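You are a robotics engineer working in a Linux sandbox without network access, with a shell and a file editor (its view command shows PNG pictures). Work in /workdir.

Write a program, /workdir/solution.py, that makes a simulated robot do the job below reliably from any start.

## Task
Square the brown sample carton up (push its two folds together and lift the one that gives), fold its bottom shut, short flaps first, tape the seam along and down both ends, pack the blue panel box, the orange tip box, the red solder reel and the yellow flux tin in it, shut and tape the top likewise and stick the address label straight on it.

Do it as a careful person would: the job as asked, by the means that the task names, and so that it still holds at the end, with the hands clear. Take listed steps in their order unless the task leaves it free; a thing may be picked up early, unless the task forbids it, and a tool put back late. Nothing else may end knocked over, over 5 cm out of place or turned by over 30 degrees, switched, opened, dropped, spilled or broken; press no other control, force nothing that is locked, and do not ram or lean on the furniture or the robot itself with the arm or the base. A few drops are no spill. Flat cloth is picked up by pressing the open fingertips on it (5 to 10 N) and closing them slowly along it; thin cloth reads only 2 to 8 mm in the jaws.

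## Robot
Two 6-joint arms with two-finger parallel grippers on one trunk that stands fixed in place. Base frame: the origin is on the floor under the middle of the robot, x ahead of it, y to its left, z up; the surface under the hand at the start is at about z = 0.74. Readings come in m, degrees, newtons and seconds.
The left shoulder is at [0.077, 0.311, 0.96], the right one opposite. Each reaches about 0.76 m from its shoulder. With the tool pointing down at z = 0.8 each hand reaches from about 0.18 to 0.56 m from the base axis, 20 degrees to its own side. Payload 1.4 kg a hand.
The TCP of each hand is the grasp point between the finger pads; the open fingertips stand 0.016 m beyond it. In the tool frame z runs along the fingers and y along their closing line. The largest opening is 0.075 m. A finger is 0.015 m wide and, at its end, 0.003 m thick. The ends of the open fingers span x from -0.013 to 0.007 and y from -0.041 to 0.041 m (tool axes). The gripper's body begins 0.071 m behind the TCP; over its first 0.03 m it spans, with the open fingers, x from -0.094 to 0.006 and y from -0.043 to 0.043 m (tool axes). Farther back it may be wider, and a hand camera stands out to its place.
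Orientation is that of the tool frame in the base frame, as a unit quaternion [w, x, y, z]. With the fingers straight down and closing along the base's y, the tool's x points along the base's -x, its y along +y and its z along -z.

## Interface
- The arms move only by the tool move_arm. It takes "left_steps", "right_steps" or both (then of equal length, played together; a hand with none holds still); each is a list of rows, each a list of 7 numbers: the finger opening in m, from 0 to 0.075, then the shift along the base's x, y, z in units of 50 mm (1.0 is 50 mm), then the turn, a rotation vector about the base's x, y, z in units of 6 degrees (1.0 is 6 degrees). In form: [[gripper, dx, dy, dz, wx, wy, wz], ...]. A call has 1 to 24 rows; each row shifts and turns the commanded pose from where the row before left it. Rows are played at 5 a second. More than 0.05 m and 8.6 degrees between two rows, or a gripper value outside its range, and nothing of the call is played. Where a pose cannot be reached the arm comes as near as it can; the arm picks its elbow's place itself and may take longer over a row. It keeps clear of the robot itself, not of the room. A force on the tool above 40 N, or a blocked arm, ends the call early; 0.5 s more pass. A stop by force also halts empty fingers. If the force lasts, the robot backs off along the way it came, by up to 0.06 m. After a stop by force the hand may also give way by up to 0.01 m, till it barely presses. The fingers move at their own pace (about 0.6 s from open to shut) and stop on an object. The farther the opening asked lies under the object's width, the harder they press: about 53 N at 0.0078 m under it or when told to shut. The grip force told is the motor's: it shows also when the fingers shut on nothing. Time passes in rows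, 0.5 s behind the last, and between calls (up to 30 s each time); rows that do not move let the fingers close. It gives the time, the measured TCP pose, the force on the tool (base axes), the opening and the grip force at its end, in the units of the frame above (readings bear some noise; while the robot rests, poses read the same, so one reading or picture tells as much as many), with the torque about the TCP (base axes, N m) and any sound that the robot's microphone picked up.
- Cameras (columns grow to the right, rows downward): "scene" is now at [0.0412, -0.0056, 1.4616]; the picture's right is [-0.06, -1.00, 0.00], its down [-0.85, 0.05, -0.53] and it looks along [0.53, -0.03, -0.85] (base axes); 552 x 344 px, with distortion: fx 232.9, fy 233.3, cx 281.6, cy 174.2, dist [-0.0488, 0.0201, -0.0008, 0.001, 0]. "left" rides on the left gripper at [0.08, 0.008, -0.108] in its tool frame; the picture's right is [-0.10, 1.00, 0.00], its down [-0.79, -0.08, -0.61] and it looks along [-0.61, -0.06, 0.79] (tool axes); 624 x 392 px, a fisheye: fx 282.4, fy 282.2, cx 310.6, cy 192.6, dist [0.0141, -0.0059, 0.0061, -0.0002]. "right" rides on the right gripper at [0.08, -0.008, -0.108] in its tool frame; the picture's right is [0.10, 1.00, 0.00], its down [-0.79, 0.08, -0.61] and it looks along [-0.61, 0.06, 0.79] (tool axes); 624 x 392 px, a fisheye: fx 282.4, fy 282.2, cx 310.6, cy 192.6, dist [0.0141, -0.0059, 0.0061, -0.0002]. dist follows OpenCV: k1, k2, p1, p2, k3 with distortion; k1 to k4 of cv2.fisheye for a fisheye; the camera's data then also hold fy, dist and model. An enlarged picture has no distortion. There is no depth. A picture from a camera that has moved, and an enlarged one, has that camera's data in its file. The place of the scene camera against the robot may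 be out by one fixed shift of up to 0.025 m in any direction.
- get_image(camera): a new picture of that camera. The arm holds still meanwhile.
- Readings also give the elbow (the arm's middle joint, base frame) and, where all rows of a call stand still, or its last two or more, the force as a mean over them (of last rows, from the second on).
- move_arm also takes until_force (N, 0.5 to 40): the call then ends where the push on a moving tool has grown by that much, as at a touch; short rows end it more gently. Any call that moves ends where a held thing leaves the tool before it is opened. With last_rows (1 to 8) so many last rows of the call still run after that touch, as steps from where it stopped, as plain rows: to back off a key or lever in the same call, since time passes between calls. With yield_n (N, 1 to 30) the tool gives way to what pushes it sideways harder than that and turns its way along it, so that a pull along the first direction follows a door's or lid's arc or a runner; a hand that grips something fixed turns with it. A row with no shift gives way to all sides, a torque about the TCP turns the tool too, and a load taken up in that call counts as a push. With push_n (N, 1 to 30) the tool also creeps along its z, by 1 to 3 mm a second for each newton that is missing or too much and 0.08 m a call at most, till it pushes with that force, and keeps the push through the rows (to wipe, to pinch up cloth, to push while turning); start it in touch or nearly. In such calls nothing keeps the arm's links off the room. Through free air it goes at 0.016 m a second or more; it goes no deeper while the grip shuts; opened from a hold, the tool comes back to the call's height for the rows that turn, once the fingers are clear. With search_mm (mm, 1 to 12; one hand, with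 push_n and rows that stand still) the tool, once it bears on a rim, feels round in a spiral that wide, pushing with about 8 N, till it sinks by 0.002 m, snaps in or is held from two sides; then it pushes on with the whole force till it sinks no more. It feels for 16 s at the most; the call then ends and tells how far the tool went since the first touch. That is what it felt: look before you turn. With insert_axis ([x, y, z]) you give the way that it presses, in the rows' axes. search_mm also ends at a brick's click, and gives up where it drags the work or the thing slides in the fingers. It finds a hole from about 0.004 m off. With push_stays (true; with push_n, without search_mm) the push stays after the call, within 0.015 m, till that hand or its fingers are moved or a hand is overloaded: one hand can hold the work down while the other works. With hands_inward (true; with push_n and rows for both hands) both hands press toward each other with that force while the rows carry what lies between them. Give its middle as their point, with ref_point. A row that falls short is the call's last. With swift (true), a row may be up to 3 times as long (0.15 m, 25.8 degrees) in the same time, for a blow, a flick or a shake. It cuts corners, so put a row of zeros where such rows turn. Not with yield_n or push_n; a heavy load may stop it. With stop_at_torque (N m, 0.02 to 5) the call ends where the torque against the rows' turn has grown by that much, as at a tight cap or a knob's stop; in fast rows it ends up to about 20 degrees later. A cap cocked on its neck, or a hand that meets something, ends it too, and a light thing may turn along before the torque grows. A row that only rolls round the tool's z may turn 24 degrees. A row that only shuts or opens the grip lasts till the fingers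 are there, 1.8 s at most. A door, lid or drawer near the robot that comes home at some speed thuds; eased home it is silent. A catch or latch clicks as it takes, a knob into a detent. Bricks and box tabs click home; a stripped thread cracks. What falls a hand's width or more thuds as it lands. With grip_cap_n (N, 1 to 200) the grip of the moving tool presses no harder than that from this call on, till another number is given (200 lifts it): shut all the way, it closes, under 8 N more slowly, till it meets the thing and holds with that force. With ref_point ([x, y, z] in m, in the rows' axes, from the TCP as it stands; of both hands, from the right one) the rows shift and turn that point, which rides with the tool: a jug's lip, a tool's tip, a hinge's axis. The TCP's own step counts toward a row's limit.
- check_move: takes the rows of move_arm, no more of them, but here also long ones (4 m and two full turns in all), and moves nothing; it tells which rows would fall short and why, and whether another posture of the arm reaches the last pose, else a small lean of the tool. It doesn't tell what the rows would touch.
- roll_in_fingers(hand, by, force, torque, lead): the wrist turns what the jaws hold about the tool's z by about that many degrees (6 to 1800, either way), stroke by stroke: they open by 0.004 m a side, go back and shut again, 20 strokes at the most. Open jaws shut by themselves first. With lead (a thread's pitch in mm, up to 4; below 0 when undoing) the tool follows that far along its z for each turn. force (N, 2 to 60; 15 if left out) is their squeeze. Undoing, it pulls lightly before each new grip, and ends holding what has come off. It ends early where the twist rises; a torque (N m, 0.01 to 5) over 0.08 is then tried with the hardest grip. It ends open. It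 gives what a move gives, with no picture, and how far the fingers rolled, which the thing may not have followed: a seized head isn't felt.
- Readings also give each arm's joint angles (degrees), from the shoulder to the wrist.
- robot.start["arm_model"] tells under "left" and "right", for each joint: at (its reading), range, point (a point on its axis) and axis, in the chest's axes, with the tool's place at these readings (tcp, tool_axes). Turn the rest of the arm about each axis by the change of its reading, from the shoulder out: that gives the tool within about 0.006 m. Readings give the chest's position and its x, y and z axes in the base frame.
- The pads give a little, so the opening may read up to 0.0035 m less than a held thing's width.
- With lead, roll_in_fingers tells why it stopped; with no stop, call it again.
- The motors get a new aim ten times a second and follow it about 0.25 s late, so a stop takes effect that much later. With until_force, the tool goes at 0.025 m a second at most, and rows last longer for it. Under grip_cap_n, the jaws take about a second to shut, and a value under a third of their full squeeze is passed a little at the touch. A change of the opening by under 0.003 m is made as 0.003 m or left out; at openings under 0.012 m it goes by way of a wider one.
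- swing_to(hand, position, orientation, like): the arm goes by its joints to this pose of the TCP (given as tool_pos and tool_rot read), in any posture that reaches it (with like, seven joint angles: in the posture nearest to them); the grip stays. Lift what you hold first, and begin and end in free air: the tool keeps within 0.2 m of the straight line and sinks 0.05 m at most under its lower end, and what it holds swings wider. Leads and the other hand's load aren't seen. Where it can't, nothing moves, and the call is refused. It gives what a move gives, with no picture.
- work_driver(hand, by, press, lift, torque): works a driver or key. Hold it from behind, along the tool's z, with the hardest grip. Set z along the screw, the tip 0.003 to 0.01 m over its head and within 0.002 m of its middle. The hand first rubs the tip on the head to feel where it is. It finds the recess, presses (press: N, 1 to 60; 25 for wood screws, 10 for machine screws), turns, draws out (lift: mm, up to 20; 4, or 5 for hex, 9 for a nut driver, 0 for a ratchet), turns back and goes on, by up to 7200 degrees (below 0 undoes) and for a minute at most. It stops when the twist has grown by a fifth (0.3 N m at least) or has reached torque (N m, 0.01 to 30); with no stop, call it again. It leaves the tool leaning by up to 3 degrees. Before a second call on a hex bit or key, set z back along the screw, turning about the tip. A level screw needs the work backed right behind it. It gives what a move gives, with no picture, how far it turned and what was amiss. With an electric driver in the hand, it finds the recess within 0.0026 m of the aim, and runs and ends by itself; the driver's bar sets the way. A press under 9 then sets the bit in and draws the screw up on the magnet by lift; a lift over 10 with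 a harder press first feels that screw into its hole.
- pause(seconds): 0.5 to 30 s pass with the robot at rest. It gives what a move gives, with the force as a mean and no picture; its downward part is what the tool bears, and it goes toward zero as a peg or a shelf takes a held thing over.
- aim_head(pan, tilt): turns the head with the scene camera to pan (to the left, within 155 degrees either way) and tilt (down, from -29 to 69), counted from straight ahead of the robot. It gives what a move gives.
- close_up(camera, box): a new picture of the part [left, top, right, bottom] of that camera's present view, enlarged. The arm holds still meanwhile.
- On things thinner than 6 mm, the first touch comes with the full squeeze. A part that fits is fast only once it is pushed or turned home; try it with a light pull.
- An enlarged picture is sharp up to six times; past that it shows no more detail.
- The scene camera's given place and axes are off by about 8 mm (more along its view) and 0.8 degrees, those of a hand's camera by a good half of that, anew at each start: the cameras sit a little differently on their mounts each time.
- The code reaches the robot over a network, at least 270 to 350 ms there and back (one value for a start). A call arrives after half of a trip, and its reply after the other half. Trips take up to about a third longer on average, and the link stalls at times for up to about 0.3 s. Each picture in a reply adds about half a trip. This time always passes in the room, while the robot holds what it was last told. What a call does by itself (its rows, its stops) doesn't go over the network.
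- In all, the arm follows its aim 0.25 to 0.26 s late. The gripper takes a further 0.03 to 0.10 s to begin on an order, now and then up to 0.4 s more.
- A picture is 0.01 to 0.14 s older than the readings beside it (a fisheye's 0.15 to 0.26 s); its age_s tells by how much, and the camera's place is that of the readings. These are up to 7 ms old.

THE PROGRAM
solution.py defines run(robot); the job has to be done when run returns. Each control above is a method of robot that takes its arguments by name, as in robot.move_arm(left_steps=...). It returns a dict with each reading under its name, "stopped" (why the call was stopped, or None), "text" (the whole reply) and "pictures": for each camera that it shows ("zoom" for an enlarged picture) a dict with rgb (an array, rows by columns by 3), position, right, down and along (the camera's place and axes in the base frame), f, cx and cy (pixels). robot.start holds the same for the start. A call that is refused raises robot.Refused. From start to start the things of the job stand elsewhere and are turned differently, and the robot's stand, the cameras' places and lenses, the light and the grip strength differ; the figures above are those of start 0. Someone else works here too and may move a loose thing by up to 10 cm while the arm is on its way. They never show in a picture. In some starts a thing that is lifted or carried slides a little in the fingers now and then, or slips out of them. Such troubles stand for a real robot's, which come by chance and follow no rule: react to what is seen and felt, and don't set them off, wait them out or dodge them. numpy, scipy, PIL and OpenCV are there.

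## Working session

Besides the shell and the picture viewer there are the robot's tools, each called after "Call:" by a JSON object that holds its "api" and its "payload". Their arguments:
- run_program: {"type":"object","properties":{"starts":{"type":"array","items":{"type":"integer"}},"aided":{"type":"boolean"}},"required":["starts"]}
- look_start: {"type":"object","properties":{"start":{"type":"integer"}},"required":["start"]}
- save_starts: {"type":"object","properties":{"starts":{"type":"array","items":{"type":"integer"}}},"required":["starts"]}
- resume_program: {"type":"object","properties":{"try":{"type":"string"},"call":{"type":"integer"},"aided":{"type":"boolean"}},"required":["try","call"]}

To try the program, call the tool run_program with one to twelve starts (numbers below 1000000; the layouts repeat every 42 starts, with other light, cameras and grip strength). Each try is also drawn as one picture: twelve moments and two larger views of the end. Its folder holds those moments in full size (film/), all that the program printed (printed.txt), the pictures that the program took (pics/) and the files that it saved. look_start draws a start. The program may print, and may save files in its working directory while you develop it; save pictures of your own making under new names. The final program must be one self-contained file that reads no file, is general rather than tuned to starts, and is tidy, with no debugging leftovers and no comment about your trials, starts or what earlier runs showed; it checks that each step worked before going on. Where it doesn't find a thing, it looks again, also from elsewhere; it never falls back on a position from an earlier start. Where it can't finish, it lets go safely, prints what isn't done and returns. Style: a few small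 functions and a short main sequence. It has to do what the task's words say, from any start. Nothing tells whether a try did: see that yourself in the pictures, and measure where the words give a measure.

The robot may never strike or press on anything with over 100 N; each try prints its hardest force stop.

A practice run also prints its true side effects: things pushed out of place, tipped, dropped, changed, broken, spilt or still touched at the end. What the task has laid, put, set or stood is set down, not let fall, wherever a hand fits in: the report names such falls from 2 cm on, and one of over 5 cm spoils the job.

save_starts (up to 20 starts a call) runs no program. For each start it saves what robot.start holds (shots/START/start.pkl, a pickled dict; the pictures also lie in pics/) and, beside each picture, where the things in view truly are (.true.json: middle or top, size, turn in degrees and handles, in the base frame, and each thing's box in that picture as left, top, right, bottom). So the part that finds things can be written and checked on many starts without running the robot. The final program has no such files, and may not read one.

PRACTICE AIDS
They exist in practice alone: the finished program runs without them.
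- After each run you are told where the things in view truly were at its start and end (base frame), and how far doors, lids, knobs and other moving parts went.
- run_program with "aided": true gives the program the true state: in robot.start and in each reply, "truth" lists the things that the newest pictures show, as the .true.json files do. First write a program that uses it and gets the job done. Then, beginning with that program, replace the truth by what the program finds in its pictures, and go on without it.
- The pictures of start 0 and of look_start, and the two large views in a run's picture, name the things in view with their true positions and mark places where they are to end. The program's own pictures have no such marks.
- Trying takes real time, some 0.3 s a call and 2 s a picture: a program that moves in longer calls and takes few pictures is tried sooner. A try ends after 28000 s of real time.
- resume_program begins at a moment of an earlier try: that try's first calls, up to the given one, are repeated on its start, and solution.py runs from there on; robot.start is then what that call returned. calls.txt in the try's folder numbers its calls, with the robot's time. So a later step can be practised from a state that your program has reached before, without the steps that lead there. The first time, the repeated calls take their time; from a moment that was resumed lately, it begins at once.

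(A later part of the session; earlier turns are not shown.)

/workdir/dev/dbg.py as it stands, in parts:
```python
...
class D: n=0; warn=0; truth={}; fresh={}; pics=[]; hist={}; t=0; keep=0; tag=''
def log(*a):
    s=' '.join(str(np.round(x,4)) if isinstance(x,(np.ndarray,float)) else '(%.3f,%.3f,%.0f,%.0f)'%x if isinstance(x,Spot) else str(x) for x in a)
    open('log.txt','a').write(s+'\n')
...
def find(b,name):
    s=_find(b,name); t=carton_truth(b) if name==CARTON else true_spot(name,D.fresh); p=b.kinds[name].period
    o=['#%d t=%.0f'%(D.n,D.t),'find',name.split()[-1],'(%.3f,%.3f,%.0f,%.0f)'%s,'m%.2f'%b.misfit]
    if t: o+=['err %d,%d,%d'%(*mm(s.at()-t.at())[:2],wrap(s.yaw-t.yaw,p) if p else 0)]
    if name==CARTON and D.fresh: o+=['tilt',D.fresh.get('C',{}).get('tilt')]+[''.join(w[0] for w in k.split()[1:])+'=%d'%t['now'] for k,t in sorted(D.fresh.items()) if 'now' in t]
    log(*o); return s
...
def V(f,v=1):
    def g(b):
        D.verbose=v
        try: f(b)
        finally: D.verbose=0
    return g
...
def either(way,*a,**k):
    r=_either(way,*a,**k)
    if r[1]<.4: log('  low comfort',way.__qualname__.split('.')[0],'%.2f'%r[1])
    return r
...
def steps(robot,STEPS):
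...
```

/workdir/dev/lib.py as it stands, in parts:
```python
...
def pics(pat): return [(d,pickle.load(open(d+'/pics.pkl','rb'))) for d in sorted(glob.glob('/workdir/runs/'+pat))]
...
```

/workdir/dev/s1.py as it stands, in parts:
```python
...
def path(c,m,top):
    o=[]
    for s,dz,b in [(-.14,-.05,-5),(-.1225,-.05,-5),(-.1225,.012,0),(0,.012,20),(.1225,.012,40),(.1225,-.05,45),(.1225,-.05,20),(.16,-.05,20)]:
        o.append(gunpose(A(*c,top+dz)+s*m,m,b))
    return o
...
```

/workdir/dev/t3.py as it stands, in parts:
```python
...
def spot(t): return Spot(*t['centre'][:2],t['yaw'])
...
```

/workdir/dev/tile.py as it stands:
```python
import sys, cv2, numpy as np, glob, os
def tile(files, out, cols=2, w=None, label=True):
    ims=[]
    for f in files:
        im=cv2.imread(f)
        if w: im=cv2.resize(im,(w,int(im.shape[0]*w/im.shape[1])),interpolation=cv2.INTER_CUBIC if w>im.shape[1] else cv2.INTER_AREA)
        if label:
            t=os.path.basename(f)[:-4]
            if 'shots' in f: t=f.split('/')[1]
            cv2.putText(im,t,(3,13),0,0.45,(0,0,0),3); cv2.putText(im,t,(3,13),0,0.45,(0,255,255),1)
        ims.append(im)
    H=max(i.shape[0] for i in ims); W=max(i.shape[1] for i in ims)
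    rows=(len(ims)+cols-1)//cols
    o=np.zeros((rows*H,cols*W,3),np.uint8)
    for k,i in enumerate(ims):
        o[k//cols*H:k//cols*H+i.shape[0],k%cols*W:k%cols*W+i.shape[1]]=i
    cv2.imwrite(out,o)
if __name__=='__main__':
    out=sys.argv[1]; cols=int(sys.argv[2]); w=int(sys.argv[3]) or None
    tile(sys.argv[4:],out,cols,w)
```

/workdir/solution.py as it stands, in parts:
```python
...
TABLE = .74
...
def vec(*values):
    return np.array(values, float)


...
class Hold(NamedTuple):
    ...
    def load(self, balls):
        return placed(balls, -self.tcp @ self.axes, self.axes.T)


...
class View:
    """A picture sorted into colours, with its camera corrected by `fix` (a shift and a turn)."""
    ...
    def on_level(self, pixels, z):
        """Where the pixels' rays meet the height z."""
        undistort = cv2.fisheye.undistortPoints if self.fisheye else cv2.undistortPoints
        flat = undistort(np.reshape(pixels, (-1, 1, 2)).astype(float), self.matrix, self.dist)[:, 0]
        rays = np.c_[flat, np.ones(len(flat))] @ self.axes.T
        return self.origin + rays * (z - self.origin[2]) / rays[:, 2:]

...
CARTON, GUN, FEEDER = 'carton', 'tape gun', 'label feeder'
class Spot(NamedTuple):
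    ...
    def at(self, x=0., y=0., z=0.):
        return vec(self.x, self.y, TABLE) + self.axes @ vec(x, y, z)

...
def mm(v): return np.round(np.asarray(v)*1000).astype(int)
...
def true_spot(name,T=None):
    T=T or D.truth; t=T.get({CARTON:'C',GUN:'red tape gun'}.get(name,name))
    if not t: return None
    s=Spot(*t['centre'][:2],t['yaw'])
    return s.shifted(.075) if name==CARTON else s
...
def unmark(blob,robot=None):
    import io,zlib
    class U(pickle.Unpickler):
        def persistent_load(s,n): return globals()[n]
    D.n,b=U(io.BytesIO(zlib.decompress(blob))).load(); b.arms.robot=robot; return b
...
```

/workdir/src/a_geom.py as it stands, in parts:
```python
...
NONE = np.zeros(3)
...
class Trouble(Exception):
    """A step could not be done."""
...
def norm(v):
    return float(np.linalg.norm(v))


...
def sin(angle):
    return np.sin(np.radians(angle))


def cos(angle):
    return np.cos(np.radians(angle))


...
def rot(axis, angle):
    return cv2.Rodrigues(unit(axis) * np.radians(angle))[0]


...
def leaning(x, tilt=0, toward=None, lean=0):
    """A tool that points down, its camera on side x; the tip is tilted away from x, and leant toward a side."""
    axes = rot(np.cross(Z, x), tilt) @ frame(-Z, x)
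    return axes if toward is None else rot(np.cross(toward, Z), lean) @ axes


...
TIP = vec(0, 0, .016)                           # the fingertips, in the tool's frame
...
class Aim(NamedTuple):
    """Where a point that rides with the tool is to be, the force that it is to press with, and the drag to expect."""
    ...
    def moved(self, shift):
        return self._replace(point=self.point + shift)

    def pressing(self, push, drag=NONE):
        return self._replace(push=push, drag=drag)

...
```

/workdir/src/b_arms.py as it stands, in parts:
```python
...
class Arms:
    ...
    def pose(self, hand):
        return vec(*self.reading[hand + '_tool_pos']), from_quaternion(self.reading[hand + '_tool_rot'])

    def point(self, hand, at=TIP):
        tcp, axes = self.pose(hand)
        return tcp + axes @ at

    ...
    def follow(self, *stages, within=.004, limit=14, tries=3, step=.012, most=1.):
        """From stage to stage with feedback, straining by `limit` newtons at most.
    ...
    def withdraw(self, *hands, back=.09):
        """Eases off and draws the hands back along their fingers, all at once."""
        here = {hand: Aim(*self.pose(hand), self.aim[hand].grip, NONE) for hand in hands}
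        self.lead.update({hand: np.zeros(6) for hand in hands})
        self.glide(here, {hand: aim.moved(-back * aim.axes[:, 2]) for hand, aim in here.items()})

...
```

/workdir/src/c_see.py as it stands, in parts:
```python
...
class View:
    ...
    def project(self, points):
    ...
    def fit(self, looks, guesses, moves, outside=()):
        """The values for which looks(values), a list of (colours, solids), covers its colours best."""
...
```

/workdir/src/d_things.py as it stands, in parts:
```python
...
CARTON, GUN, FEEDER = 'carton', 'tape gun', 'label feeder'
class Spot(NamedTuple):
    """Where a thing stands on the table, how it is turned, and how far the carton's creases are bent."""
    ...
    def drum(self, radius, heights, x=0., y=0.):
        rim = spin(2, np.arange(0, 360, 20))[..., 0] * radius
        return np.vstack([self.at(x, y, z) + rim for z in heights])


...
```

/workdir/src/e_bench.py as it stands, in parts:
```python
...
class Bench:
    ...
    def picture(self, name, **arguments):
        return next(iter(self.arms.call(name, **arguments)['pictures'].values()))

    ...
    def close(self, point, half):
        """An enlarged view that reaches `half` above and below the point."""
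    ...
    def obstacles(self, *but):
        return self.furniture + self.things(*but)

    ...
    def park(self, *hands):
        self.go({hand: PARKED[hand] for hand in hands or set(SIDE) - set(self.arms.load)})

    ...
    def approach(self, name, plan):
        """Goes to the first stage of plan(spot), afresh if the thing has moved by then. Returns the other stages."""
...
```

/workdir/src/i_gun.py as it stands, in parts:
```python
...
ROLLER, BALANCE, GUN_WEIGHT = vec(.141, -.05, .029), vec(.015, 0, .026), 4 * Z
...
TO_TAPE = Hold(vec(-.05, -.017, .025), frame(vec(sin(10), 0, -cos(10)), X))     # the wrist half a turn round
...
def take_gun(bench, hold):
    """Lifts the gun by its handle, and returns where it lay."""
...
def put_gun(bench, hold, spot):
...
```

```bash
cd /workdir && dev/lg 085 - 120; python3 dev/tile.py view/t.png 3 640 $(ls runs/085_start1/pics/*zoom.png | tail -8 | sed -n '1p;3p;4p;5p;7p;8p')
```

```text
runs/085_start1
#198 t=478 find gun (0.541,-0.352,69,0) m0.03 err 3,-3,1
[6.5312 26.7298 65.1788 13.6805 40.2534 -12.0205]
[2.6249 -9.0794 103.6493 5.7616 75.52 -2.6099]
[13.1538 58.4988 13.7608 60.9461 14.6931 -42.2562]
== look call 223 t=519
real 49 sim 519 calls 223
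```

View /workdir/view/t.png

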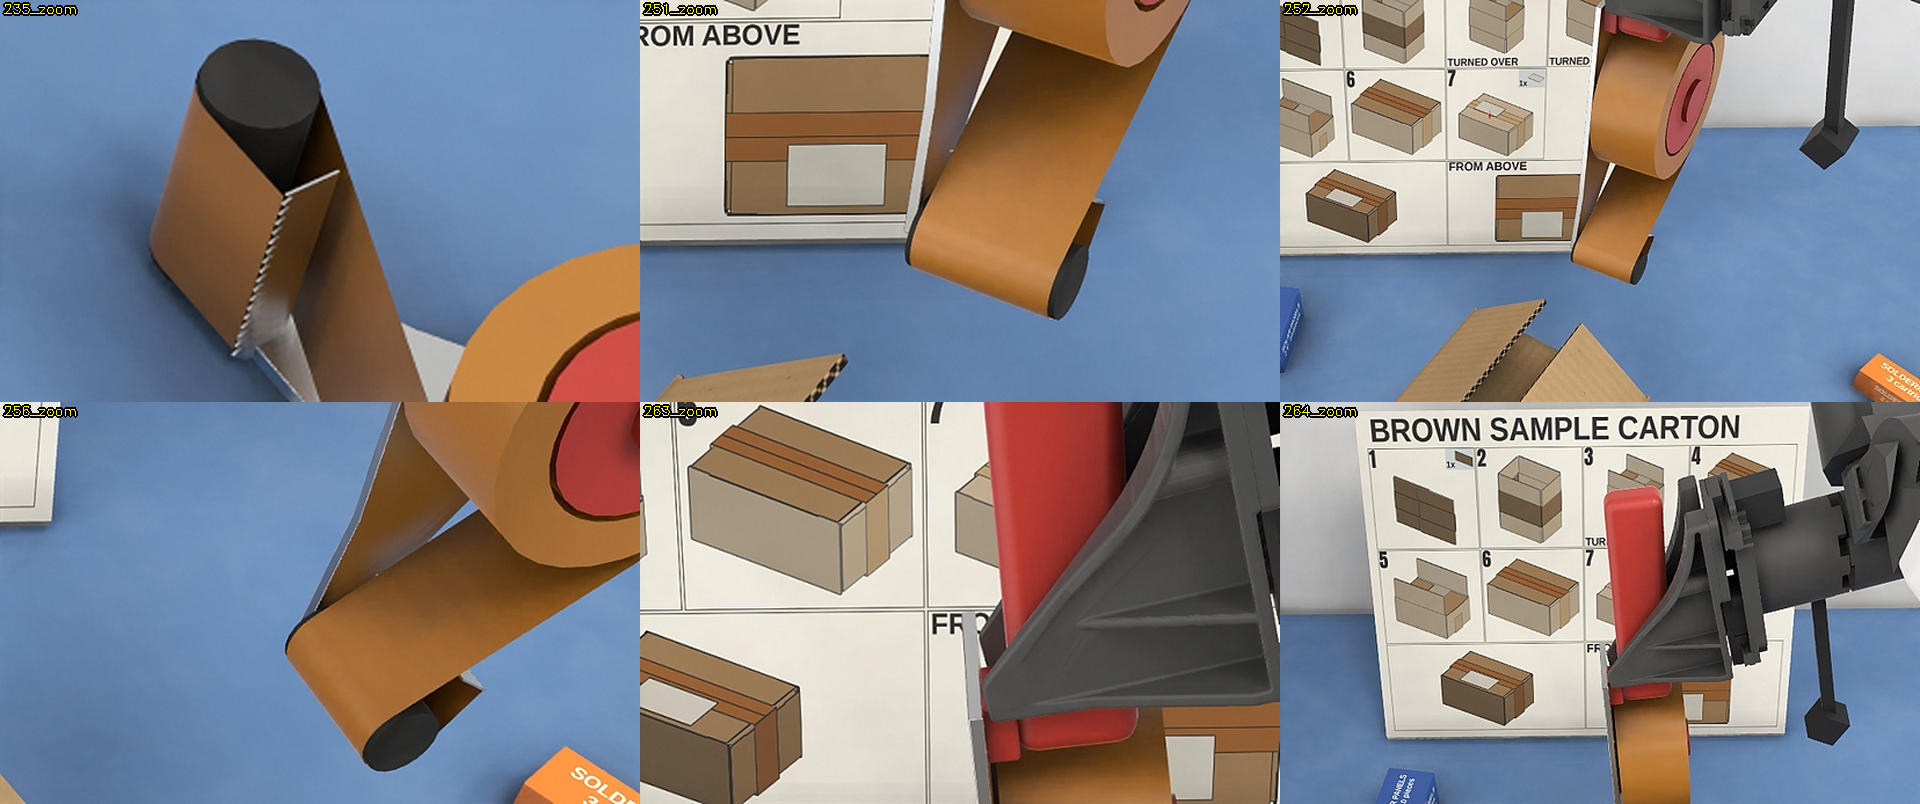

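```bash
cd /workdir && cat > /tmp/a.py <<'EOF'
import sys,pickle; sys.path.insert(0,'/workdir')
from solution import *
P=pickle.load(open('runs/085_start1/pics.pkl','rb'))
b=unmark(pickle.load(open('runs/085_start1/state.pkl','rb'))['look'][1])
p=P[0]; v=View(p['pic'],b.table,b.fix); print(p['pic']['rgb'].shape, p['truth'].get('red tape gun'))
g=true_spot(GUN,p['truth']); s=p['pic']['rgb'].shape[1]/640
for name,px in (('roller',(258,83)),('blade tip',(285,195)),('blade root',(339,172)),('tape back',(203,108)),('tape front',(320,80))):
    w=v.on_level(vec(*px)*s,TABLE+.054)[0]; print(name, mm((w-g.at())@g.axes))
for i,p in enumerate(P): print(i,p['n'],p['truth'].get('red tape gun'))
EOF
python3 /tmp/a.py; grep -n "snap" -r runs/*/log.txt | head; ls dev
```

```text
(347, 552, 3) {'name': 'red tape gun', 'centre': [0.538, -0.349, 0.769], 'size': [0.307, 0.125, 0.058], 'yaw': 68.0, 'tilt': 0, 'foot_top_z': [0.74, 0.798], 'handles': [[0.52, -0.442, 0.769]]}
roller [141 -55  54]
blade tip [129 -27  54]
blade root [121 -37  54]
tape back [150 -44  54]
tape front [130 -60  54]
0 196 {'name': 'red tape gun', 'centre': [0.538, -0.349, 0.769], 'size': [0.307, 0.125, 0.058], 'yaw': 68.0, 'tilt': 0, 'foot_top_z': [0.74, 0.798], 'handles': [[0.52, -0.442, 0.769]]}
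1 198 {'name': 'red tape gun', 'centre': [0.538, -0.349, 0.769], 'size': [0.307, 0.125, 0.058], 'yaw': 68.0, 'tilt': 0, 'foot_top_z': [0.74, 0.798], 'handles': [[0.52, -0.442, 0.769]]}
2 211 {'name': 'red tape gun', 'centre': [0.617, -0.134, 1.1], 'size': [0.307, 0.125, 0.058], 'yaw': -90.0, 'tilt': 87, 'foot_top_z': [0.943, 1.257], 'handles': [[0.603, -0.118, 1.193]]}
3 212 {'name': 'red tape gun', 'centre': [0.617, -0.134, 1.1], 'size': [0.307, 0.125, 0.058], 'yaw': -90.0, 'tilt': 87, 'foot_top_z': [0.943, 1.257], 'handles': [[0.603, -0.118, 1.193]]}
4 216 {'name': 'red tape gun', 'centre': [0.508, -0.263, 1.12], 'size': [0.307, 0.125, 0.058], 'yaw': -118.0, 'tilt': 86, 'foot_top_z': [0.961, 1.278], 'handles': [[0.507, -0.239, 1.212]]}
5 217 {'name': 'red tape gun', 'centre': [0.508, -0.263, 1.12], 'size': [0.307, 0.125, 0.058], 'yaw': -118.0, 'tilt': 86, 'foot_top_z': [0.961, 1.278], 'handles': [[0.507, -0.239, 1.212]]}
6 222 {'name': 'red tape gun', 'centre': [0.57, -0.039, 0.996], 'size': [0.307, 0.125, 0.058], 'yaw': -145.0, 'tilt': 85, 'foot_top_z': [0.833, 1.159], 'handles': [[0.566, -0.03, 1.091]]}
7 223 {'name': 'red tape gun', 'centre': [0.57, -0.039, 0.996], 'size': [0.307, 0.125, 0.058], 'yaw': -145.0, 'tilt': 85, 'foot_top_z': [0.833, 1.159], 'handles': [[0.566, -0.03, 1.091]]}
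runs/033_start0/log.txt:41:  ! 259 ['heard: snap']
runs/035_start0/log.txt:40:  ! 260 ['heard: snap']
runs/042_start0/log.txt:11:  ! 231 ['heard: snap']
_state.py
base.py
c1.py
col.py
dbg.py
e1.py
e10.py
e11.py
e12.py
e13.py
e14.py
e15.py
e16.py
e17.py
e18.py
e19.py
e2.py
e20.py
e21.py
e22.py
e23.py
e3.py
e4.py
e5.py
e6.py
e7.py
e8.py
e9.py
ed.py
fake.py
k1.py
k2.py
last
lay.py
lg
lib.py
mk
names.py
offline.py
old_h_flaps.py
ortho.py
ov.py
res
rig.py
s1.py
s2.py
s3.py
s4.py
scene0.py
state
t1.py
t2.py
t3.py
t4.py
tile.py
v
x1.py
x2.py
x3.py
x4.py
x5.py
```

```bash
cd /workdir && tail -25 runs/033_start0/log.txt | cut -c1-150; echo; tail -25 runs/035_start0/log.txt | cut -c1-150; echo; cat runs/042_start0/log.txt | cut -c1-150 | head -30; ls runs/042_start0/pics runs/035_start0/pics | tail -30 | tr '\n' ' '
```

```text
  sv 242 1 r [0 1 2] [0.3 0.7 2.8]
  sv 243 1 r [0 1 0] [0.5 0.6 2.6]
  sv 244 1 r [0 1 0] [0.7 0.7 2.6]
#245 t=461.1 down L [0.3106 0.2904 0.9857] e [-3  2  1] F [-1  0 -1] w 0.0751 R [0.2067 0.1626 1.0124] e [ -3  -2 -23] F [ 0  1 -4] w 0.0218
    C [0.34, -0.079, 0.864] -43.0 90 [0.22, 0.096, 0.004] bbf=90 btf=1 bw=92 fbf=90 lbf=90 ltf=0 lw=88 rbf=90
#246 t=461.1 down L [0.3106 0.2904 0.9857] e [-3  2  1] F [-1  0 -1] w 0.0751 R [0.2067 0.1626 1.0124] e [ -3  -2 -23] F [ 0  1 -4] w 0.0218
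    C [0.34, -0.079, 0.864] -43.0 90 [0.22, 0.096, 0.004] bbf=90 btf=1 bw=92 fbf=90 lbf=90 ltf=0 lw=88 rbf=90
  sv 248 2 r [ 0 -3 -2] [-0.   0.5  3. ]
#249 t=464.7 b40 L [0.3106 0.2904 0.9858] e [-3  2  2] F [-1  0 -1] w 0.0751 R [0.2266 0.1414 1.0289] e [ -4  -3 -30] F [-1 -2 -5] w 0.0218
    C [0.34, -0.079, 0.864] -43.0 90 [0.22, 0.096, 0.004] bbf=90 bw=92 fbf=90 ftf=0 lbf=90 ltf=0 lw=88 rbf=90
  sv 251 2 r [-1 -3  0] [-0.1  0.3  3.3]
#252 t=467.7 b30 L [0.3107 0.2904 0.9857] e [-3  2  1] F [ 0  0 -1] w 0.0751 R [0.2483 0.1193 1.0456] e [ -5  -4 -33] F [ 0  0 -4] w 0.0218
    C [0.34, -0.08, 0.864] -43.0 90 [0.22, 0.096, 0.004] bbf=90 bw=92 fbf=90 ftf=0 lbf=90 ltf=0 lw=88 rbf=90
  sv 253 1 r [-1  1  3] [-0.1 -0.   3.3]
#254 t=469.8 b20 L [0.3107 0.2904 0.9857] e [-3  2  1] F [0 0 0] w 0.0751 R [0.2709 0.0994 1.0583] e [ -6  -2 -31] F [ 0  2 -3] w 0.0218
    C [0.344, -0.084, 0.864] -43.0 90 [0.22, 0.096, 0.004] bbf=90 btf=1 bw=92 fbf=90 lbf=90 ltf=0 lw=88 rbf=90
  sv 256 2 r [-2 -4 -1] [0.3 0.2 3. ]
#257 t=472.9 b10 L [0.3107 0.2905 0.9857] e [-3  2  1] F [ 0  0 -1] w 0.0751 R [0.2951 0.0731 1.0571] e [ -8  -5 -34] F [ 0  0 -4] w 0.0218
    C [0.364, -0.101, 0.864] -42.0 90 [0.22, 0.096, 0.004] bbf=90 bw=92 fbf=90 ftf=0 lbf=90 ltf=0 lw=88 rbf=90
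#258 t=472.9 cut L [0.3107 0.2905 0.9857] e [-3  2  1] F [ 0  0 -1] w 0.0751 R [0.2951 0.0731 1.0571] e [ -8  -5 -34] F [ 0  0 -4] w 0.0218
    C [0.364, -0.101, 0.864] -42.0 90 [0.22, 0.096, 0.004] bbf=90 bw=92 fbf=90 ftf=0 lbf=90 ltf=0 lw=88 rbf=90
  ! 259 ['heard: snap']
  sv 259 1 r [ 1 -7 -6] [0.4 0.3 3.4]
#260 t=475.4 away L [0.3107 0.2905 0.9857] e [-3  2  1] F [ 0 -1 -1] w 0.0751 R [0.2737 0.0949 1.0527] e [ -5  -9 -38] F [ 0 -2 -5] w 0.0218
    C [0.364, -0.101, 0.864] -42.0 90 [0.22, 0.096, 0.004] bbf=90 btf=1 bw=92 fbf=90 lbf=90 ltf=0 lw=88 rbf=90

    C [0.331, -0.068, 0.864] -44.0 90 [0.22, 0.096, 0.004] bbf=90 btf=1 bw=92 fbf=90 lbf=90 lw=88 rbf=90 rw=88
  sv 250 1 r [0 2 3] [-1.1 -0.5  3.6]
  sv 251 1 r [-1  0  2] [-1.  -0.3  3.6]
  sv 252 1 r [-3  1 -1] [-0.9 -0.1  3.7]
  sv 253 1 r [-2  1  0] [-0.9 -0.1  3.4]
#254 t=472.5 down L [0.4214 0.0396 0.9274] e [  7 -24  61] F [-1  1 16] w 0.0 R [0.2063 0.1619 1.007 ] e [ -3  -1 -21] F [ 0  0 -2] w 0.0218
    C [0.331, -0.069, 0.864] -44.0 90 [0.22, 0.096, 0.004] bbf=90 btf=1 bw=92 fbf=90 lbf=90 lw=88 rbf=90 rw=88
    gun {'name': 'red tape gun', 'centre': [0.248, 0.131, 0.976], 'size': [0.307, 0.125, 0.058], 'yaw': -33.0, 'tilt': 95, 'foot_top_z': [0.828, 1.125
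  sv 255 1 r [-5  5 -2] [-2.2 -0.3  4.1]
#255 t=474.5 b42 L [0.4214 0.0396 0.9274] e [  7 -24  61] F [ 0  1 16] w 0.0 R [0.2184 0.1502 1.0214] e [ -3  -2 -27] F [ 0  4 -4] w 0.0218
  sv 256 1 r [-7  8  1] [-1.8 -0.9  4.5]
#256 t=476.0 b35 L [0.4214 0.0395 0.9274] e [  7 -24  61] F [-1  1 16] w 0.0 R [0.2315 0.1367 1.0364] e [ -7   1 -26] F [-2  1 -5] w 0.0218
  sv 257 1 r [-6 15  7] [-1.2 -1.6  4.4]
#257 t=477.4 b28 L [0.4213 0.0395 0.9274] e [  7 -24  61] F [-1  1 16] w 0.0 R [0.2481 0.124  1.0521] e [-10   6 -20] F [-1  3 -3] w 0.0218
  sv 258 1 r [-6 20 13] [ 0.2 -2.   3. ]
#258 t=478.9 b20 L [0.4213 0.0394 0.9274] e [  7 -24  61] F [-2  2 16] w 0.0 R [0.2655 0.108  1.0642] e [-14  11 -10] F [-3  4 -2] w 0.0218
#259 t=478.9 cut L [0.4213 0.0394 0.9274] e [  7 -24  61] F [-2  2 16] w 0.0 R [0.2655 0.108  1.0642] e [-14  11 -10] F [-3  4 -2] w 0.0218
    C [0.33, -0.069, 0.864] -44.0 90 [0.22, 0.096, 0.004] bbf=90 btf=1 bw=92 fbf=90 lbf=90 lw=88 rbf=90 rw=87
  ! 260 ['heard: snap']
  sv 260 1 r [-23  23  -5] [-0.2  0.4  2.7]
  sv 261 1 r [-9 10 -2] [ 0.2 -0.2  3.2]
  sv 262 1 r [ 0 -1 -2] [ 0.  -0.4  3.7]
  sv 263 1 r [ 1 -9 -4] [0.2 0.1 3.7]
  sv 264 1 r [ 1 -1  0] [0.2 0.2 3.7]
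  sv 265 1 r [0 2 0] [-0.3 -0.1  4. ]

  ! 219 ['heard: rip']
219 s,b 0.01 -10 s 0.0124 v -0.0010 z 0.0126 1.0
220 s,b 0.03 -10 s 0.0262 v 0.0013 z 0.0134 0.0
221 s,b 0.03 -20 s 0.0267 v -0.0009 z 0.0105 -0.0
  ! 222 ['heard: rip']
222 s,b 0.05 -20 s 0.0472 v -0.0015 z 0.0109 0.0
223 s,b 0.05 -28 s 0.0468 v 0.0001 z 0.0097 -0.0
225 s,b 0.07 -28 s 0.0680 v -0.0018 z 0.0103 -1.0
227 s,b 0.07 -35 s 0.0677 v -0.0003 z 0.0090 -5.0
228 s,b 0.09 -35 s 0.0885 v -0.0012 z 0.0104 -7.0
  ! 231 ['heard: snap']
runs/035_start0/pics: 285_zoom.json 285_zoom.png 297_zoom.json 297_zoom.png 307_zoom.json 307_zoom.png 313_zoom.json 313_zoom.png 318_zoom.json 318_zoom.png 325_zoom.json 325_zoom.png  runs/042_start0/pics: 275_zoom.json 275_zoom.png 286_zoom.json 286_zoom.png 289_zoom.json 289_zoom.png 292_zoom.json 292_zoom.png 
```

```bash
cd /workdir && cat dev/e21.py | head -60
```

```text
def run(robot):
    g=Rig(robot); P=A(.43,-.03,.88); zh=.9125
    c,u=g.mem['c']; v=np.cross(Z,u)
    g.hand('right',up(g.cmd['right'],.2),step=.015); k=g.mem['k']; m=-u; top=A(*c[:2],zh+.002)+.005*v
    g.hand('right',up(g.cmd['right'],.02)); jmove(g,'right',gunway(k,A(.5,-.36,.98),rot(Z,110)@X,0)[:3],turn=5); g.hand('right',gunway(k,top+.16*u+.09*Z,m,0)[:3],turn=5)
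    g.go(left=[holdp(c,u,zh,45,dz=.08),holdp(c,u,zh,45,dz=.01)])
    servo(g,[{'left':holdp(c,u,zh,a)} for a in (45,55,65,75,85)]+[{'left':(*holdp(c,u,zh,90),TIP,-5*Z)}],fresh=True,cap=20,verbose=False); peek(g,'held',P,.2)
    W=lambda s,z,F=0*Z,b=0: {'right':gunway(k,top+s*m+z*Z,m,b,F)}
    servo(g,[W(-.155,.03),W(-.15,-.02),W(-.14,-.05),W(-.13,-.05)],verbose=False)
    servo(g,[W(-.124,z,4*m) for z in (-.05,-.035,-.02,-.005)]+[W(-.12,.009,3*m-3*Z)]+[W(s,.0125,-6*Z) for s in (-.105,-.08,-.05,-.02,.01)],verbose=False); peek(g,'along',P,.2); gt(g)
    g.go(left=holdp(c,u,zh,90,dz=.005),step=.01); g.go(left=holdp(c,u,zh,90,dz=.04,s=-.10))
    H=lambda s,y,dz: tipat(top+s*m+y*v+dz*Z,ori(-v,32,30,-u),0)
    g.go(left=[H(.09,.07,.04),H(.02,.056,.04),H(.02,.054,.012)]); g.mem['bias'].pop('left')
    servo(g,[{'left':H(.02,.054,.008)},{'left':(*H(.02,.054,.002),TIP,-4*Z)},{'left':(*H(.02,.054,.002),TIP,-14*Z)}],verbose=False); peek(g,'hold2',P,.17)
    servo(g,[W(s,.0125,-6*Z,b) for s,b in ((.03,8),(.05,16),(.075,25),(.095,33),(.11,40))]); peek(g,'end',P,.17); gt(g)
    servo(g,[W(.11+.0125*np.sin(t),.0125*np.cos(t),-5*(Z*np.cos(t)+m*np.sin(t)),45) for t in np.radians([20,40,60,85])]); peek(g,'corner',P,.17)
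    servo(g,[W(.124,z,-6*m,50) for z in (-.015,-.03,-.045,-.055)]); peek(g,'down',P,.17); gt(g)
```

```bash
cd /workdir && cat dev/e22.py | head -30; cat dev/e23.py | head -20; python3 dev/tile.py view/t.png 4 480 runs/042_start0/pics/*zoom.png runs/035_start0/pics/{307,313,318,325}_zoom.png
```

```text
def run(robot):
    g=Rig(robot); P=A(.36,.03,.88); zh=.9125
    c,u=g.mem['c']; v=np.cross(Z,u); k=g.mem['k']; m=-u; top=A(*c[:2],zh+.002)+.005*v
    W=lambda s,z,F=0*Z,b=0: {'right':gunway(k,top+s*m+z*Z,m,b,F)}
    for z,b in ((-.03,50),(-.03,56),(-.03,62),(-.03,68),(-.015,68),(-.005,68),(-.02,68),(-.035,68),(-.05,68)):
        servo(g,[W(.124,z,-6*m,b)],verbose=False,reps=2); r=roller(g,k)-top; log(g.n,'z,b',z,b,'s %.4f v %.4f z %.4f'%(r@m,r@v,r@Z),np.round(g.force('right')@m))
    zoom_at(g,'scene',P,.08)
def run(robot):
    g=Rig(robot); P=A(.42,0,.90); zh=.9125
    c,u=g.mem['c']; v=np.cross(Z,u); k=g.mem['k']; m=-u; top=A(*c[:2],zh+.002)+.005*v
    W=lambda s,z,F=0*Z,b=0: {'right':gunway(k,top+s*m+z*Z,m,b,F)}
    for s,b in ((.01,-10),(.03,-10),(.03,-20),(.05,-20),(.05,-28),(.07,-28),(.07,-35),(.09,-35)):
        if ik('right',*W(s,.0125,b=b)['right'][:2]) is None: log('no ik',s,b); break
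        servo(g,[W(s,.0125,-6*Z,b)],verbose=False,reps=2); r=roller(g,k)-top; log(g.n,'s,b',s,b,'s %.4f v %.4f z %.4f'%(r@m,r@v,r@Z),np.round(g.force('right')@Z))
    zoom_at(g,'scene',P,.1)
    g.hand('right',up(g.cmd['right'],.04)); g.hand('right',(g.cmd['right'][0]+.06*m,None,None)); zoom_at(g,'scene',P,.1)
    g.hand('right',(g.cmd['right'][0]+.06*m,None,None)); zoom_at(g,'scene',P,.1)
```

View /workdir/view/t.png

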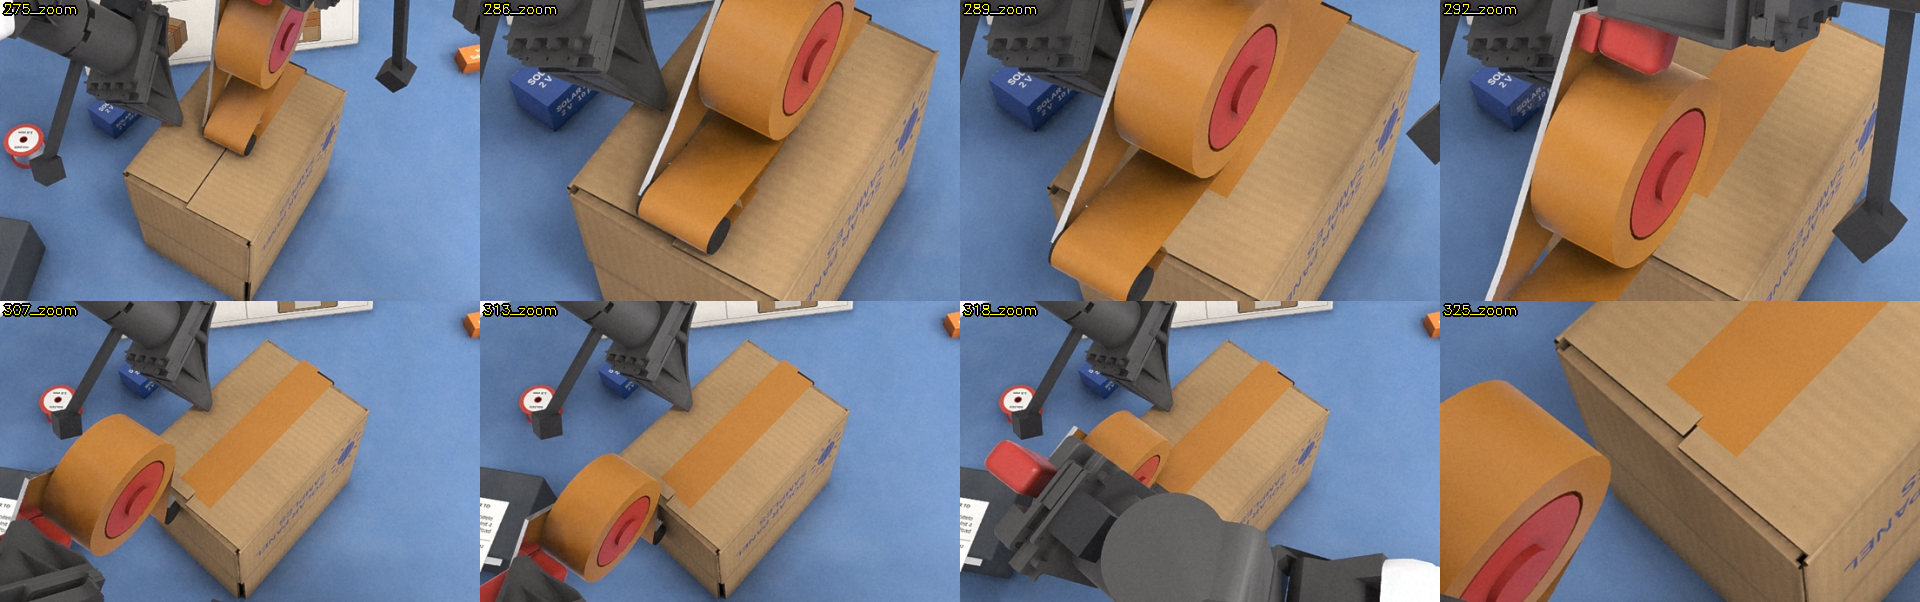

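```bash
cd /workdir && cat > src/j_tape.py <<'EOF'


# ---------------------------------------------------------------- taping

TAPE_SOLIDS = [solid - TABLE * Z - ROLLER for spot in [Spot(0, 0, 0)] for solid in (
    spot.drum(.0125, (.005, .053), .141, -.05), spot.drum(.055, (.005, .053), .037, .0075),
    np.array([spot.at(x, y, z) for x, y in ((.13, -.0555), (.086, .032)) for z in (.005, .053)]))]


def on_top(bench, spot, x=0., y=0., z=0.):
    return spot.at(x, y, bench.kinds[CARTON].rim + .0035 + z)


def holding_shut(bench, spot):
    """The left fingers, astride the seam toward its left end, close both long flaps and hold them down."""
    def way(hand, tilt):
        def aim(angle):
            width = min(.075, 2 * (.0765 - .056 * sin(angle) + .003 * cos(angle)))
            return Aim(on_top(bench, spot, -.075, 0, .056 * cos(angle)), leaning(-spot.axes[:, 0], tilt), width, TIP + .006 * X)
        return [aim(45).moved(.06 * Z), aim(45).moved(.01 * Z),
                *(aim(angle).pressing(NONE, -5 * Z) for angle in (55, 65, 75, 85)), aim(90).pressing(-12 * Z)]
    return either(way, bench.obstacles(CARTON), (42, 34, 26), hands=['left'])[0]


def rolling(bench, spot, x, z, push=NONE):
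    """The gun upright, its roller at this place over the seam."""
    axes = spot.axes @ np.column_stack([-Z, X, -Y])
    return TO_TAPE.aim(on_top(bench, spot, x, 0, z), axes, ROLLER).pressing(spot.axes @ push, GUN_WEIGHT)


def roller_error(bench):
    """The level shift from where the scene camera sees the held gun's roller to where the arm reads it."""
    arms = bench.arms
    roller, axes = arms.point('right', arms.aim['right'].at), arms.pose('right')[1] @ TO_TAPE.axes.T
    view = bench.close(roller + .04 * Z, .12)

    def looks(values):
        turned = rot(roller - view.origin, values[2]) @ axes
        return [('tape orange', [roller - vec(*values[:2], 0) + solid @ turned.T for solid in TAPE_SOLIDS])]

    guesses = list(product(np.linspace(-.03, .03, 5), np.linspace(-.03, .03, 5), [0]))
    values = view.fit(looks, guesses, np.array([(.002, 0, 0), (0, .002, 0), (0, 0, 1), (0, .002, 1), (0, .002, -1)]))
    bench.dbg = view, looks(values), values
    return vec(*values[:2], 0)


def roll_tape(bench, spot):
    """Rolls tape up the right end wall, feels where that ends, and goes on along the seam to past its middle."""
    arms, error = bench.arms, np.zeros(3)

    def roll(x, z, push=NONE):
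        """Returns how far the roller went on along its push."""
        aim = rolling(bench, spot, x, z, push).moved(error)
        if not arms.follow({'right': aim}, within=.003, limit=9, tries=2 if push.any() else 4):
            raise Trouble('the tape gun was stopped')
        along = aim.push / max(norm(push), 1)
        give = (arms.point('right', aim.at) - aim.point) @ along
        error[:] += give * along
        return give

    roll(.175, -.015)
    error += roller_error(bench)
    log('roller', mm(error @ spot.axes), bench.dbg[2])
    roll(.16, -.055)
    roll(.14, -.055)
    for z in (-.055, -.055, -.055, -.045, -.035, -.025):
        log(z, mm(roll(.126, z, -4 * X)))
    over, z = 0., -.025
    while over < .014:
        z += .005
        over = max(0., over + roll(.126, z, -4 * X))
        log(z, mm(over))
        if z > .04:
            raise Trouble('the roller does not come over the corner')
    error += over * spot.axes[:, 0] + (z - .0145) * Z
    for x in np.linspace(.112 - over, -.025, 7):
        log(x, mm(roll(x, .0125, -6 * Z)))
    for z in (.04, .08, .11, .14):
        roll(-.02, z)
        log(z, arms.sounds[-12:])


def lay_strip(bench):
    arms = bench.arms
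    bench.park('left')
    rest = take_gun(bench, TO_TAPE)
    bench.approach(CARTON, lambda spot: [{'right': rolling(bench, spot, .18, .03)}])
    arms.follow(*bench.approach(CARTON, lambda spot: holding_shut(bench, spot)), limit=12, tries=2)
    bench.spots[CARTON] = bench.spots[CARTON]._replace(bend=90)
    roll_tape(bench, bench.find(CARTON))
    arms.withdraw('left')
    put_gun(bench, TO_TAPE, rest)
    bench.park()
    bench.find(CARTON)
EOF
cat >> dev/dbg.py <<'EOF'
def overlay(view,looks,name):
    im=view.picture['rgb'][...,::-1].copy()
    for c,solids in looks:
        for s in solids: cv2.polylines(im,[cv2.convexHull(view.project(s).astype(np.int32))],True,(0,255,0),1)
    cv2.imwrite(name,im)
EOF
cat > dev/x4.py <<'EOF'
def strip(b):
    try: lay_strip(b)
    finally:
        overlay(*b.dbg[:2],'ov.png'); b.dbg=None
    b.close(b.spots[CARTON].at(z=.15),.12)
def run(robot):
    D.keep=1
    steps(robot,[('turn',0),('strip',V(strip,2))])
EOF
dev/res "084_start1:turn" dev/x4.py
```

```text
runs/084_start1 turn call 193
16:19:30
```

Call:
{"api": "resume_program", "payload": {"try": "084_start1", "call": 193, "aided": true}}

```text
start 1: the program ran to its end; ended at 638 s after 138 calls; force stops 0; side effects: none; picture: runs/086_start1/film.png
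truly, at the start (base frame, m): blue panel box middle [0.692, 0.183, 0.759], turned -10.0 degrees; brown sample carton inside top [0.463, 0.144, 0.818], turned -92.0 degrees; orange tip box middle [0.599, -0.431, 0.752], turned -138.0 degrees; red solder reel middle [0.619, 0.311, 0.756], turned 157.0 degrees; yellow flux tin middle [0.443, -0.392, 0.755], turned 170.0 degrees; address label middle [0.448, 0.335, 0.815], turned -90.0 degrees; brown sample carton back bottom flap middle [0.414, -0.005, 0.751], turned to 0.0 degrees (shut 90.0, open 0.0); brown sample carton back wall middle [0.501, -0.007, 0.751], turned to 178.0 degrees (shut 90.0, open 0.0); brown sample carton front bottom flap middle [0.419, 0.145, 0.742], turned to 0.0 degrees (shut 90.0, open 0.0); brown sample carton left bottom flap middle [0.424, 0.18, 0.748], turned to 0.0 degrees (shut 90.0, open 0.0); label feeder middle [0.481, 0.335, 0.777], turned -90.0 degrees; brown sample carton back top flap middle [0.587, -0.01, 0.751], turned to 0.0 degrees (shut 90.0, open 0.0); red tape gun middle [0.519, -0.256, 0.769], turned 10.0 degrees; brown sample carton left wall middle [0.506, 0.178, 0.748], turned to 2.0 degrees (shut 90.0, open 0.0); brown sample carton front top flap middle [0.592, 0.14, 0.742], turned to 0.0 degrees (shut 90.0, open 0.0)
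truly, at the end (base frame, m): brown sample carton middle [0.384, -0.08, 0.864], turned -34.0 degrees; blue panel box middle [0.692, 0.183, 0.759], turned -10.0 degrees; brown sample carton inside top [0.427, -0.017, 0.906], turned -34.0 degrees; orange tip box middle [0.599, -0.431, 0.752], turned -138.0 degrees; red solder reel middle [0.619, 0.311, 0.756], turned 157.0 degrees; yellow flux tin middle [0.443, -0.392, 0.755], turned 170.0 degrees; address label middle [0.448, 0.335, 0.815], turned -90.0 degrees; label feeder middle [0.481, 0.335, 0.777], turned -90.0 degrees; red tape gun middle [0.534, -0.351, 0.769], turned 75.0 degrees; brown sample carton front bottom flap middle [0.405, -0.049, 0.912], turned to 90.3 degrees (shut 90.0, open 0.0); brown sample carton left wall middle [0.337, 0.044, 0.864], turned to 87.4 degrees (shut 90.0, open 0.0); brown sample carton left bottom flap middle [0.368, 0.022, 0.908], turned to 90.0 degrees (shut 90.0, open 0.0); brown sample carton front top flap middle [0.384, -0.08, 0.778], turned to -0.0 degrees (shut 90.0, open 0.0); brown sample carton right bottom flap middle [0.492, -0.059, 0.903], turned to 97.6 degrees (shut 90.0, open 0.0); brown sample carton left top flap middle [0.337, 0.044, 0.782], turned to 0.1 degrees (shut 90.0, open 0.0); brown sample carton right wall middle [0.522, -0.081, 0.864], turned to 87.4 degrees (shut 90.0, open 0.0)
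truly, parts that move: brown sample carton back bottom flap turns from 90 (shut) to 0 (open) degrees: 0 at the start, 0 to 90.3 on the way, 90.3 at the end; brown sample carton back wall turns from 90 (shut) to 0 (open) degrees: 178 at the start, 92.3 to 178 on the way, 92.6 at the end; brown sample carton front bottom flap turns from 90 (shut) to 0 (open) degrees: 0 at the start, 0 to 90.3 on the way, 90.3 at the end; brown sample carton left bottom flap turns from 90 (shut) to 0 (open) degrees: 0 at the start, 0 to 90 on the way, 90 at the end; brown sample carton back top flap turns from 90 (shut) to 0 (open) degrees: 0 at the start, -0.1 to 0 on the way, -0.1 at the end; brown sample carton left wall turns from 90 (shut) to 0 (open) degrees: 2 at the start, 2 to 87.7 on the way, 87.4 at the end; brown sample carton front top flap turns from 90 (shut) to 0 (open) degrees: 0 at the start, -0.3 to 0.4 on the way, -0 at the end; brown sample carton right bottom flap turns from 90 (shut) to 0 (open) degrees: 97.7 at the start, 97.6 to 97.7 on the way, 97.6 at the end
```

```bash
cd /workdir && dev/lg 086 - 150 | sed -E 's/ (lbf|rbf|lw)=[0-9]+//g' | tail -n +18; python3 dev/tile.py view/t.png 3 640 runs/086_start1/ov.png $(ls runs/086_start1/pics/*zoom.png | tail -34 | sed -n '1p;8p;14p;19p;34p')
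```

```text
#231 L [4 -3 5] [1 -3 7] w43 [387 -82] -34.0 90 bbf=79 fbf=78
#233 L [-3 1 -3] [1 0 11] w40 [383 -80] -34.0 90 bbf=90 fbf=90
#234 t=524 find carton (0.432,-0.018,-33,90) m0.04 err 8,-3,1 tilt 90 bbf=90 fbf=90
#236 R [-8 -2 -6] [1 0 -3] w21 [383 -80] -34.0 90 bbf=90 fbf=90
#238 R [-3 2 -1] [2 -1 -3] w21 [383 -80] -34.0 90 bbf=90 fbf=90
#240 R [-1 0 -1] [0 0 -5] w21 [383 -80] -34.0 90 bbf=90 fbf=90
roller [-12 11 0] [-0.004 0.0155 -7.75 ]
#243 R [1 1 1] [8 1 -3] w21 [383 -80] -34.0 90 bbf=90 fbf=90
#245 R [1 -1 1] [5 1 -3] w21 [383 -80] -34.0 90 bbf=90 fbf=90
#247 R [-11 3 0] [5 -3 -4] w21 [383 -80] -34.0 90 bbf=90 fbf=90
#249 R [-9 6 -2] [6 -2 -4] w21 [383 -80] -34.0 90 bbf=90 fbf=90
-0.055 11
#251 R [-1 1 0] [7 -2 -3] w21 [382 -79] -34.0 90 bbf=90 fbf=90
-0.055 1
#253 R [-1 0 2] [3 -3 -5] w21 [382 -79] -34.0 90 bbf=90 fbf=90
-0.055 0
#255 R [1 0 0] [0 -3 -5] w21 [382 -79] -34.0 90 bbf=90 fbf=90
-0.045 0
#257 R [0 0 -1] [-2 -3 -6] w21 [382 -79] -34.0 90 bbf=90 fbf=90
-0.035 0
#259 R [-1 -1 -4] [2 -2 -6] w21 [382 -79] -34.0 90 bbf=90 fbf=90
#261 R [0 1 1] [4 -2 -4] w21 [382 -79] -34.0 90 bbf=90 fbf=90
-0.025 0
#263 R [0 1 -1] [4 -2 -5] w21 [381 -79] -34.0 89 bbf=90 fbf=90
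-0.02 1
#265 R [-1 0 0] [3 -4 -5] w21 [381 -79] -34.0 89 bbf=90 fbf=90
-0.015 2
#267 R [0 1 -1] [3 -3 -5] w21 [381 -79] -34.0 89 bbf=90 fbf=90
-0.01 2
#269 R [-1 -1 2] [4 -2 -7] w21 [381 -78] -34.0 89 bbf=90 fbf=90
-0.005 3
#271 R [0 0 -1] [3 -3 -5] w21 [381 -78] -34.0 89 bbf=90 fbf=90
0.0 3
#273 R [0 1 0] [1 -2 -5] w21 [381 -78] -34.0 89 bbf=90 fbf=90
0.005 3
#275 R [0 1 -1] [-1 -3 -8] w21 [380 -78] -34.0 89 bbf=90 fbf=90
0.01 4
#277 R [-1 0 1] [3 -2 -5] w21 [380 -78] -34.0 89 bbf=90 fbf=90
0.015 5
#279 R [-34 22 7] [-2 1 -3] w21 [382 -79] -34.0 90 bbf=90 fbf=90
#281 R [-47 28 4] [3 1 -2] w21 [383 -79] -34.0 90 bbf=90 fbf=90
0.02 60
#283 R [5 -9 -1] [2 0 4] w21 [385 -81] -34.0 90 bbf=90 fbf=90
#285 R [3 -1 -1] [-1 -1 0] w21 [385 -81] -34.0 90 bbf=90 fbf=90
0.0521 1
#287 R [6 -2 0] [2 -1 3] w21 [385 -81] -34.0 90 bbf=90 fbf=90
#289 R [1 1 1] [0 0 0] w21 [385 -81] -34.0 90 bbf=90 fbf=90
0.0393 -1
#291 R [0 1 0] [2 0 2] w21 [385 -81] -34.0 90 bbf=90 fbf=90
0.0264 0
#293 R [0 1 0] [2 0 3] w21 [385 -81] -34.0 90 bbf=90 fbf=90
0.0136 0
#295 R [1 0 0] [2 -1 4] w21 [385 -80] -34.0 90 bbf=90 fbf=90
0.0007 0
#297 R [1 0 0] [3 1 3] w21 [385 -80] -34.0 90 bbf=90 fbf=90
-0.0121 0
#299 R [1 0 0] [-1 0 0] w21 [385 -80] -34.0 90 bbf=90 fbf=90
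-0.025 0
#301 R [-15 4 -3] [3 2 -2] w21 [385 -80] -34.0 90 bbf=90 fbf=90
#303 R [-6 1 -2] [1 1 -2] w21 [385 -80] -34.0 90 bbf=90 fbf=90
#305 R [0 1 1] [0 1 -4] w21 [385 -80] -34.0 90 bbf=90 fbf=90
0.04 ipheard: rip
#307 R [1 0 -1] [-2 -2 -8] w21 [385 -80] -34.0 90 bbf=90 fbf=90
0.08 ipheard: rip
 ! 308 move_arm ['heard: snap']
#309 R [1 -1 1] [1 3 -1] w21 [385 -80] -34.0 90 bbf=90 fbf=90
0.11 pheard: snap
#311 R [-1 0 -1] [-3 -1 -8] w21 [385 -80] -34.0 90 bbf=90 fbf=90
0.14 pheard: snap
#313 L [3 4 -1] [2 -2 0] w40 [384 -80] -34.0 90 bbf=90 fbf=90
#317 R [2 -4 5] [6 -3 -5] w21 [384 -80] -34.0 90 bbf=90 fbf=90
#319 R [0 -3 0] [0 0 -4] w21 [384 -80] -34.0 90 bbf=90 fbf=90
#321 R [0 1 1] [1 -1 0] w21 [384 -80] -34.0 90 bbf=90 fbf=90
#323 R [2 -3 0] [3 -2 -2] w21 [384 -80] -34.0 90 bbf=90 fbf=90
#326 R [0 -1 -1] [-2 1 0] w59 [384 -80] -34.0 90 bbf=90 fbf=90
#327 t=627 find gun (0.537,-0.354,76,0) m0.02 err 3,-3,0
#330 t=636 find carton (0.432,-0.020,-33,87) m0.02 err 3,-1,0 tilt 90 fbf=90
== strip call 331 t=636
real 227 sim 636 calls 331
```

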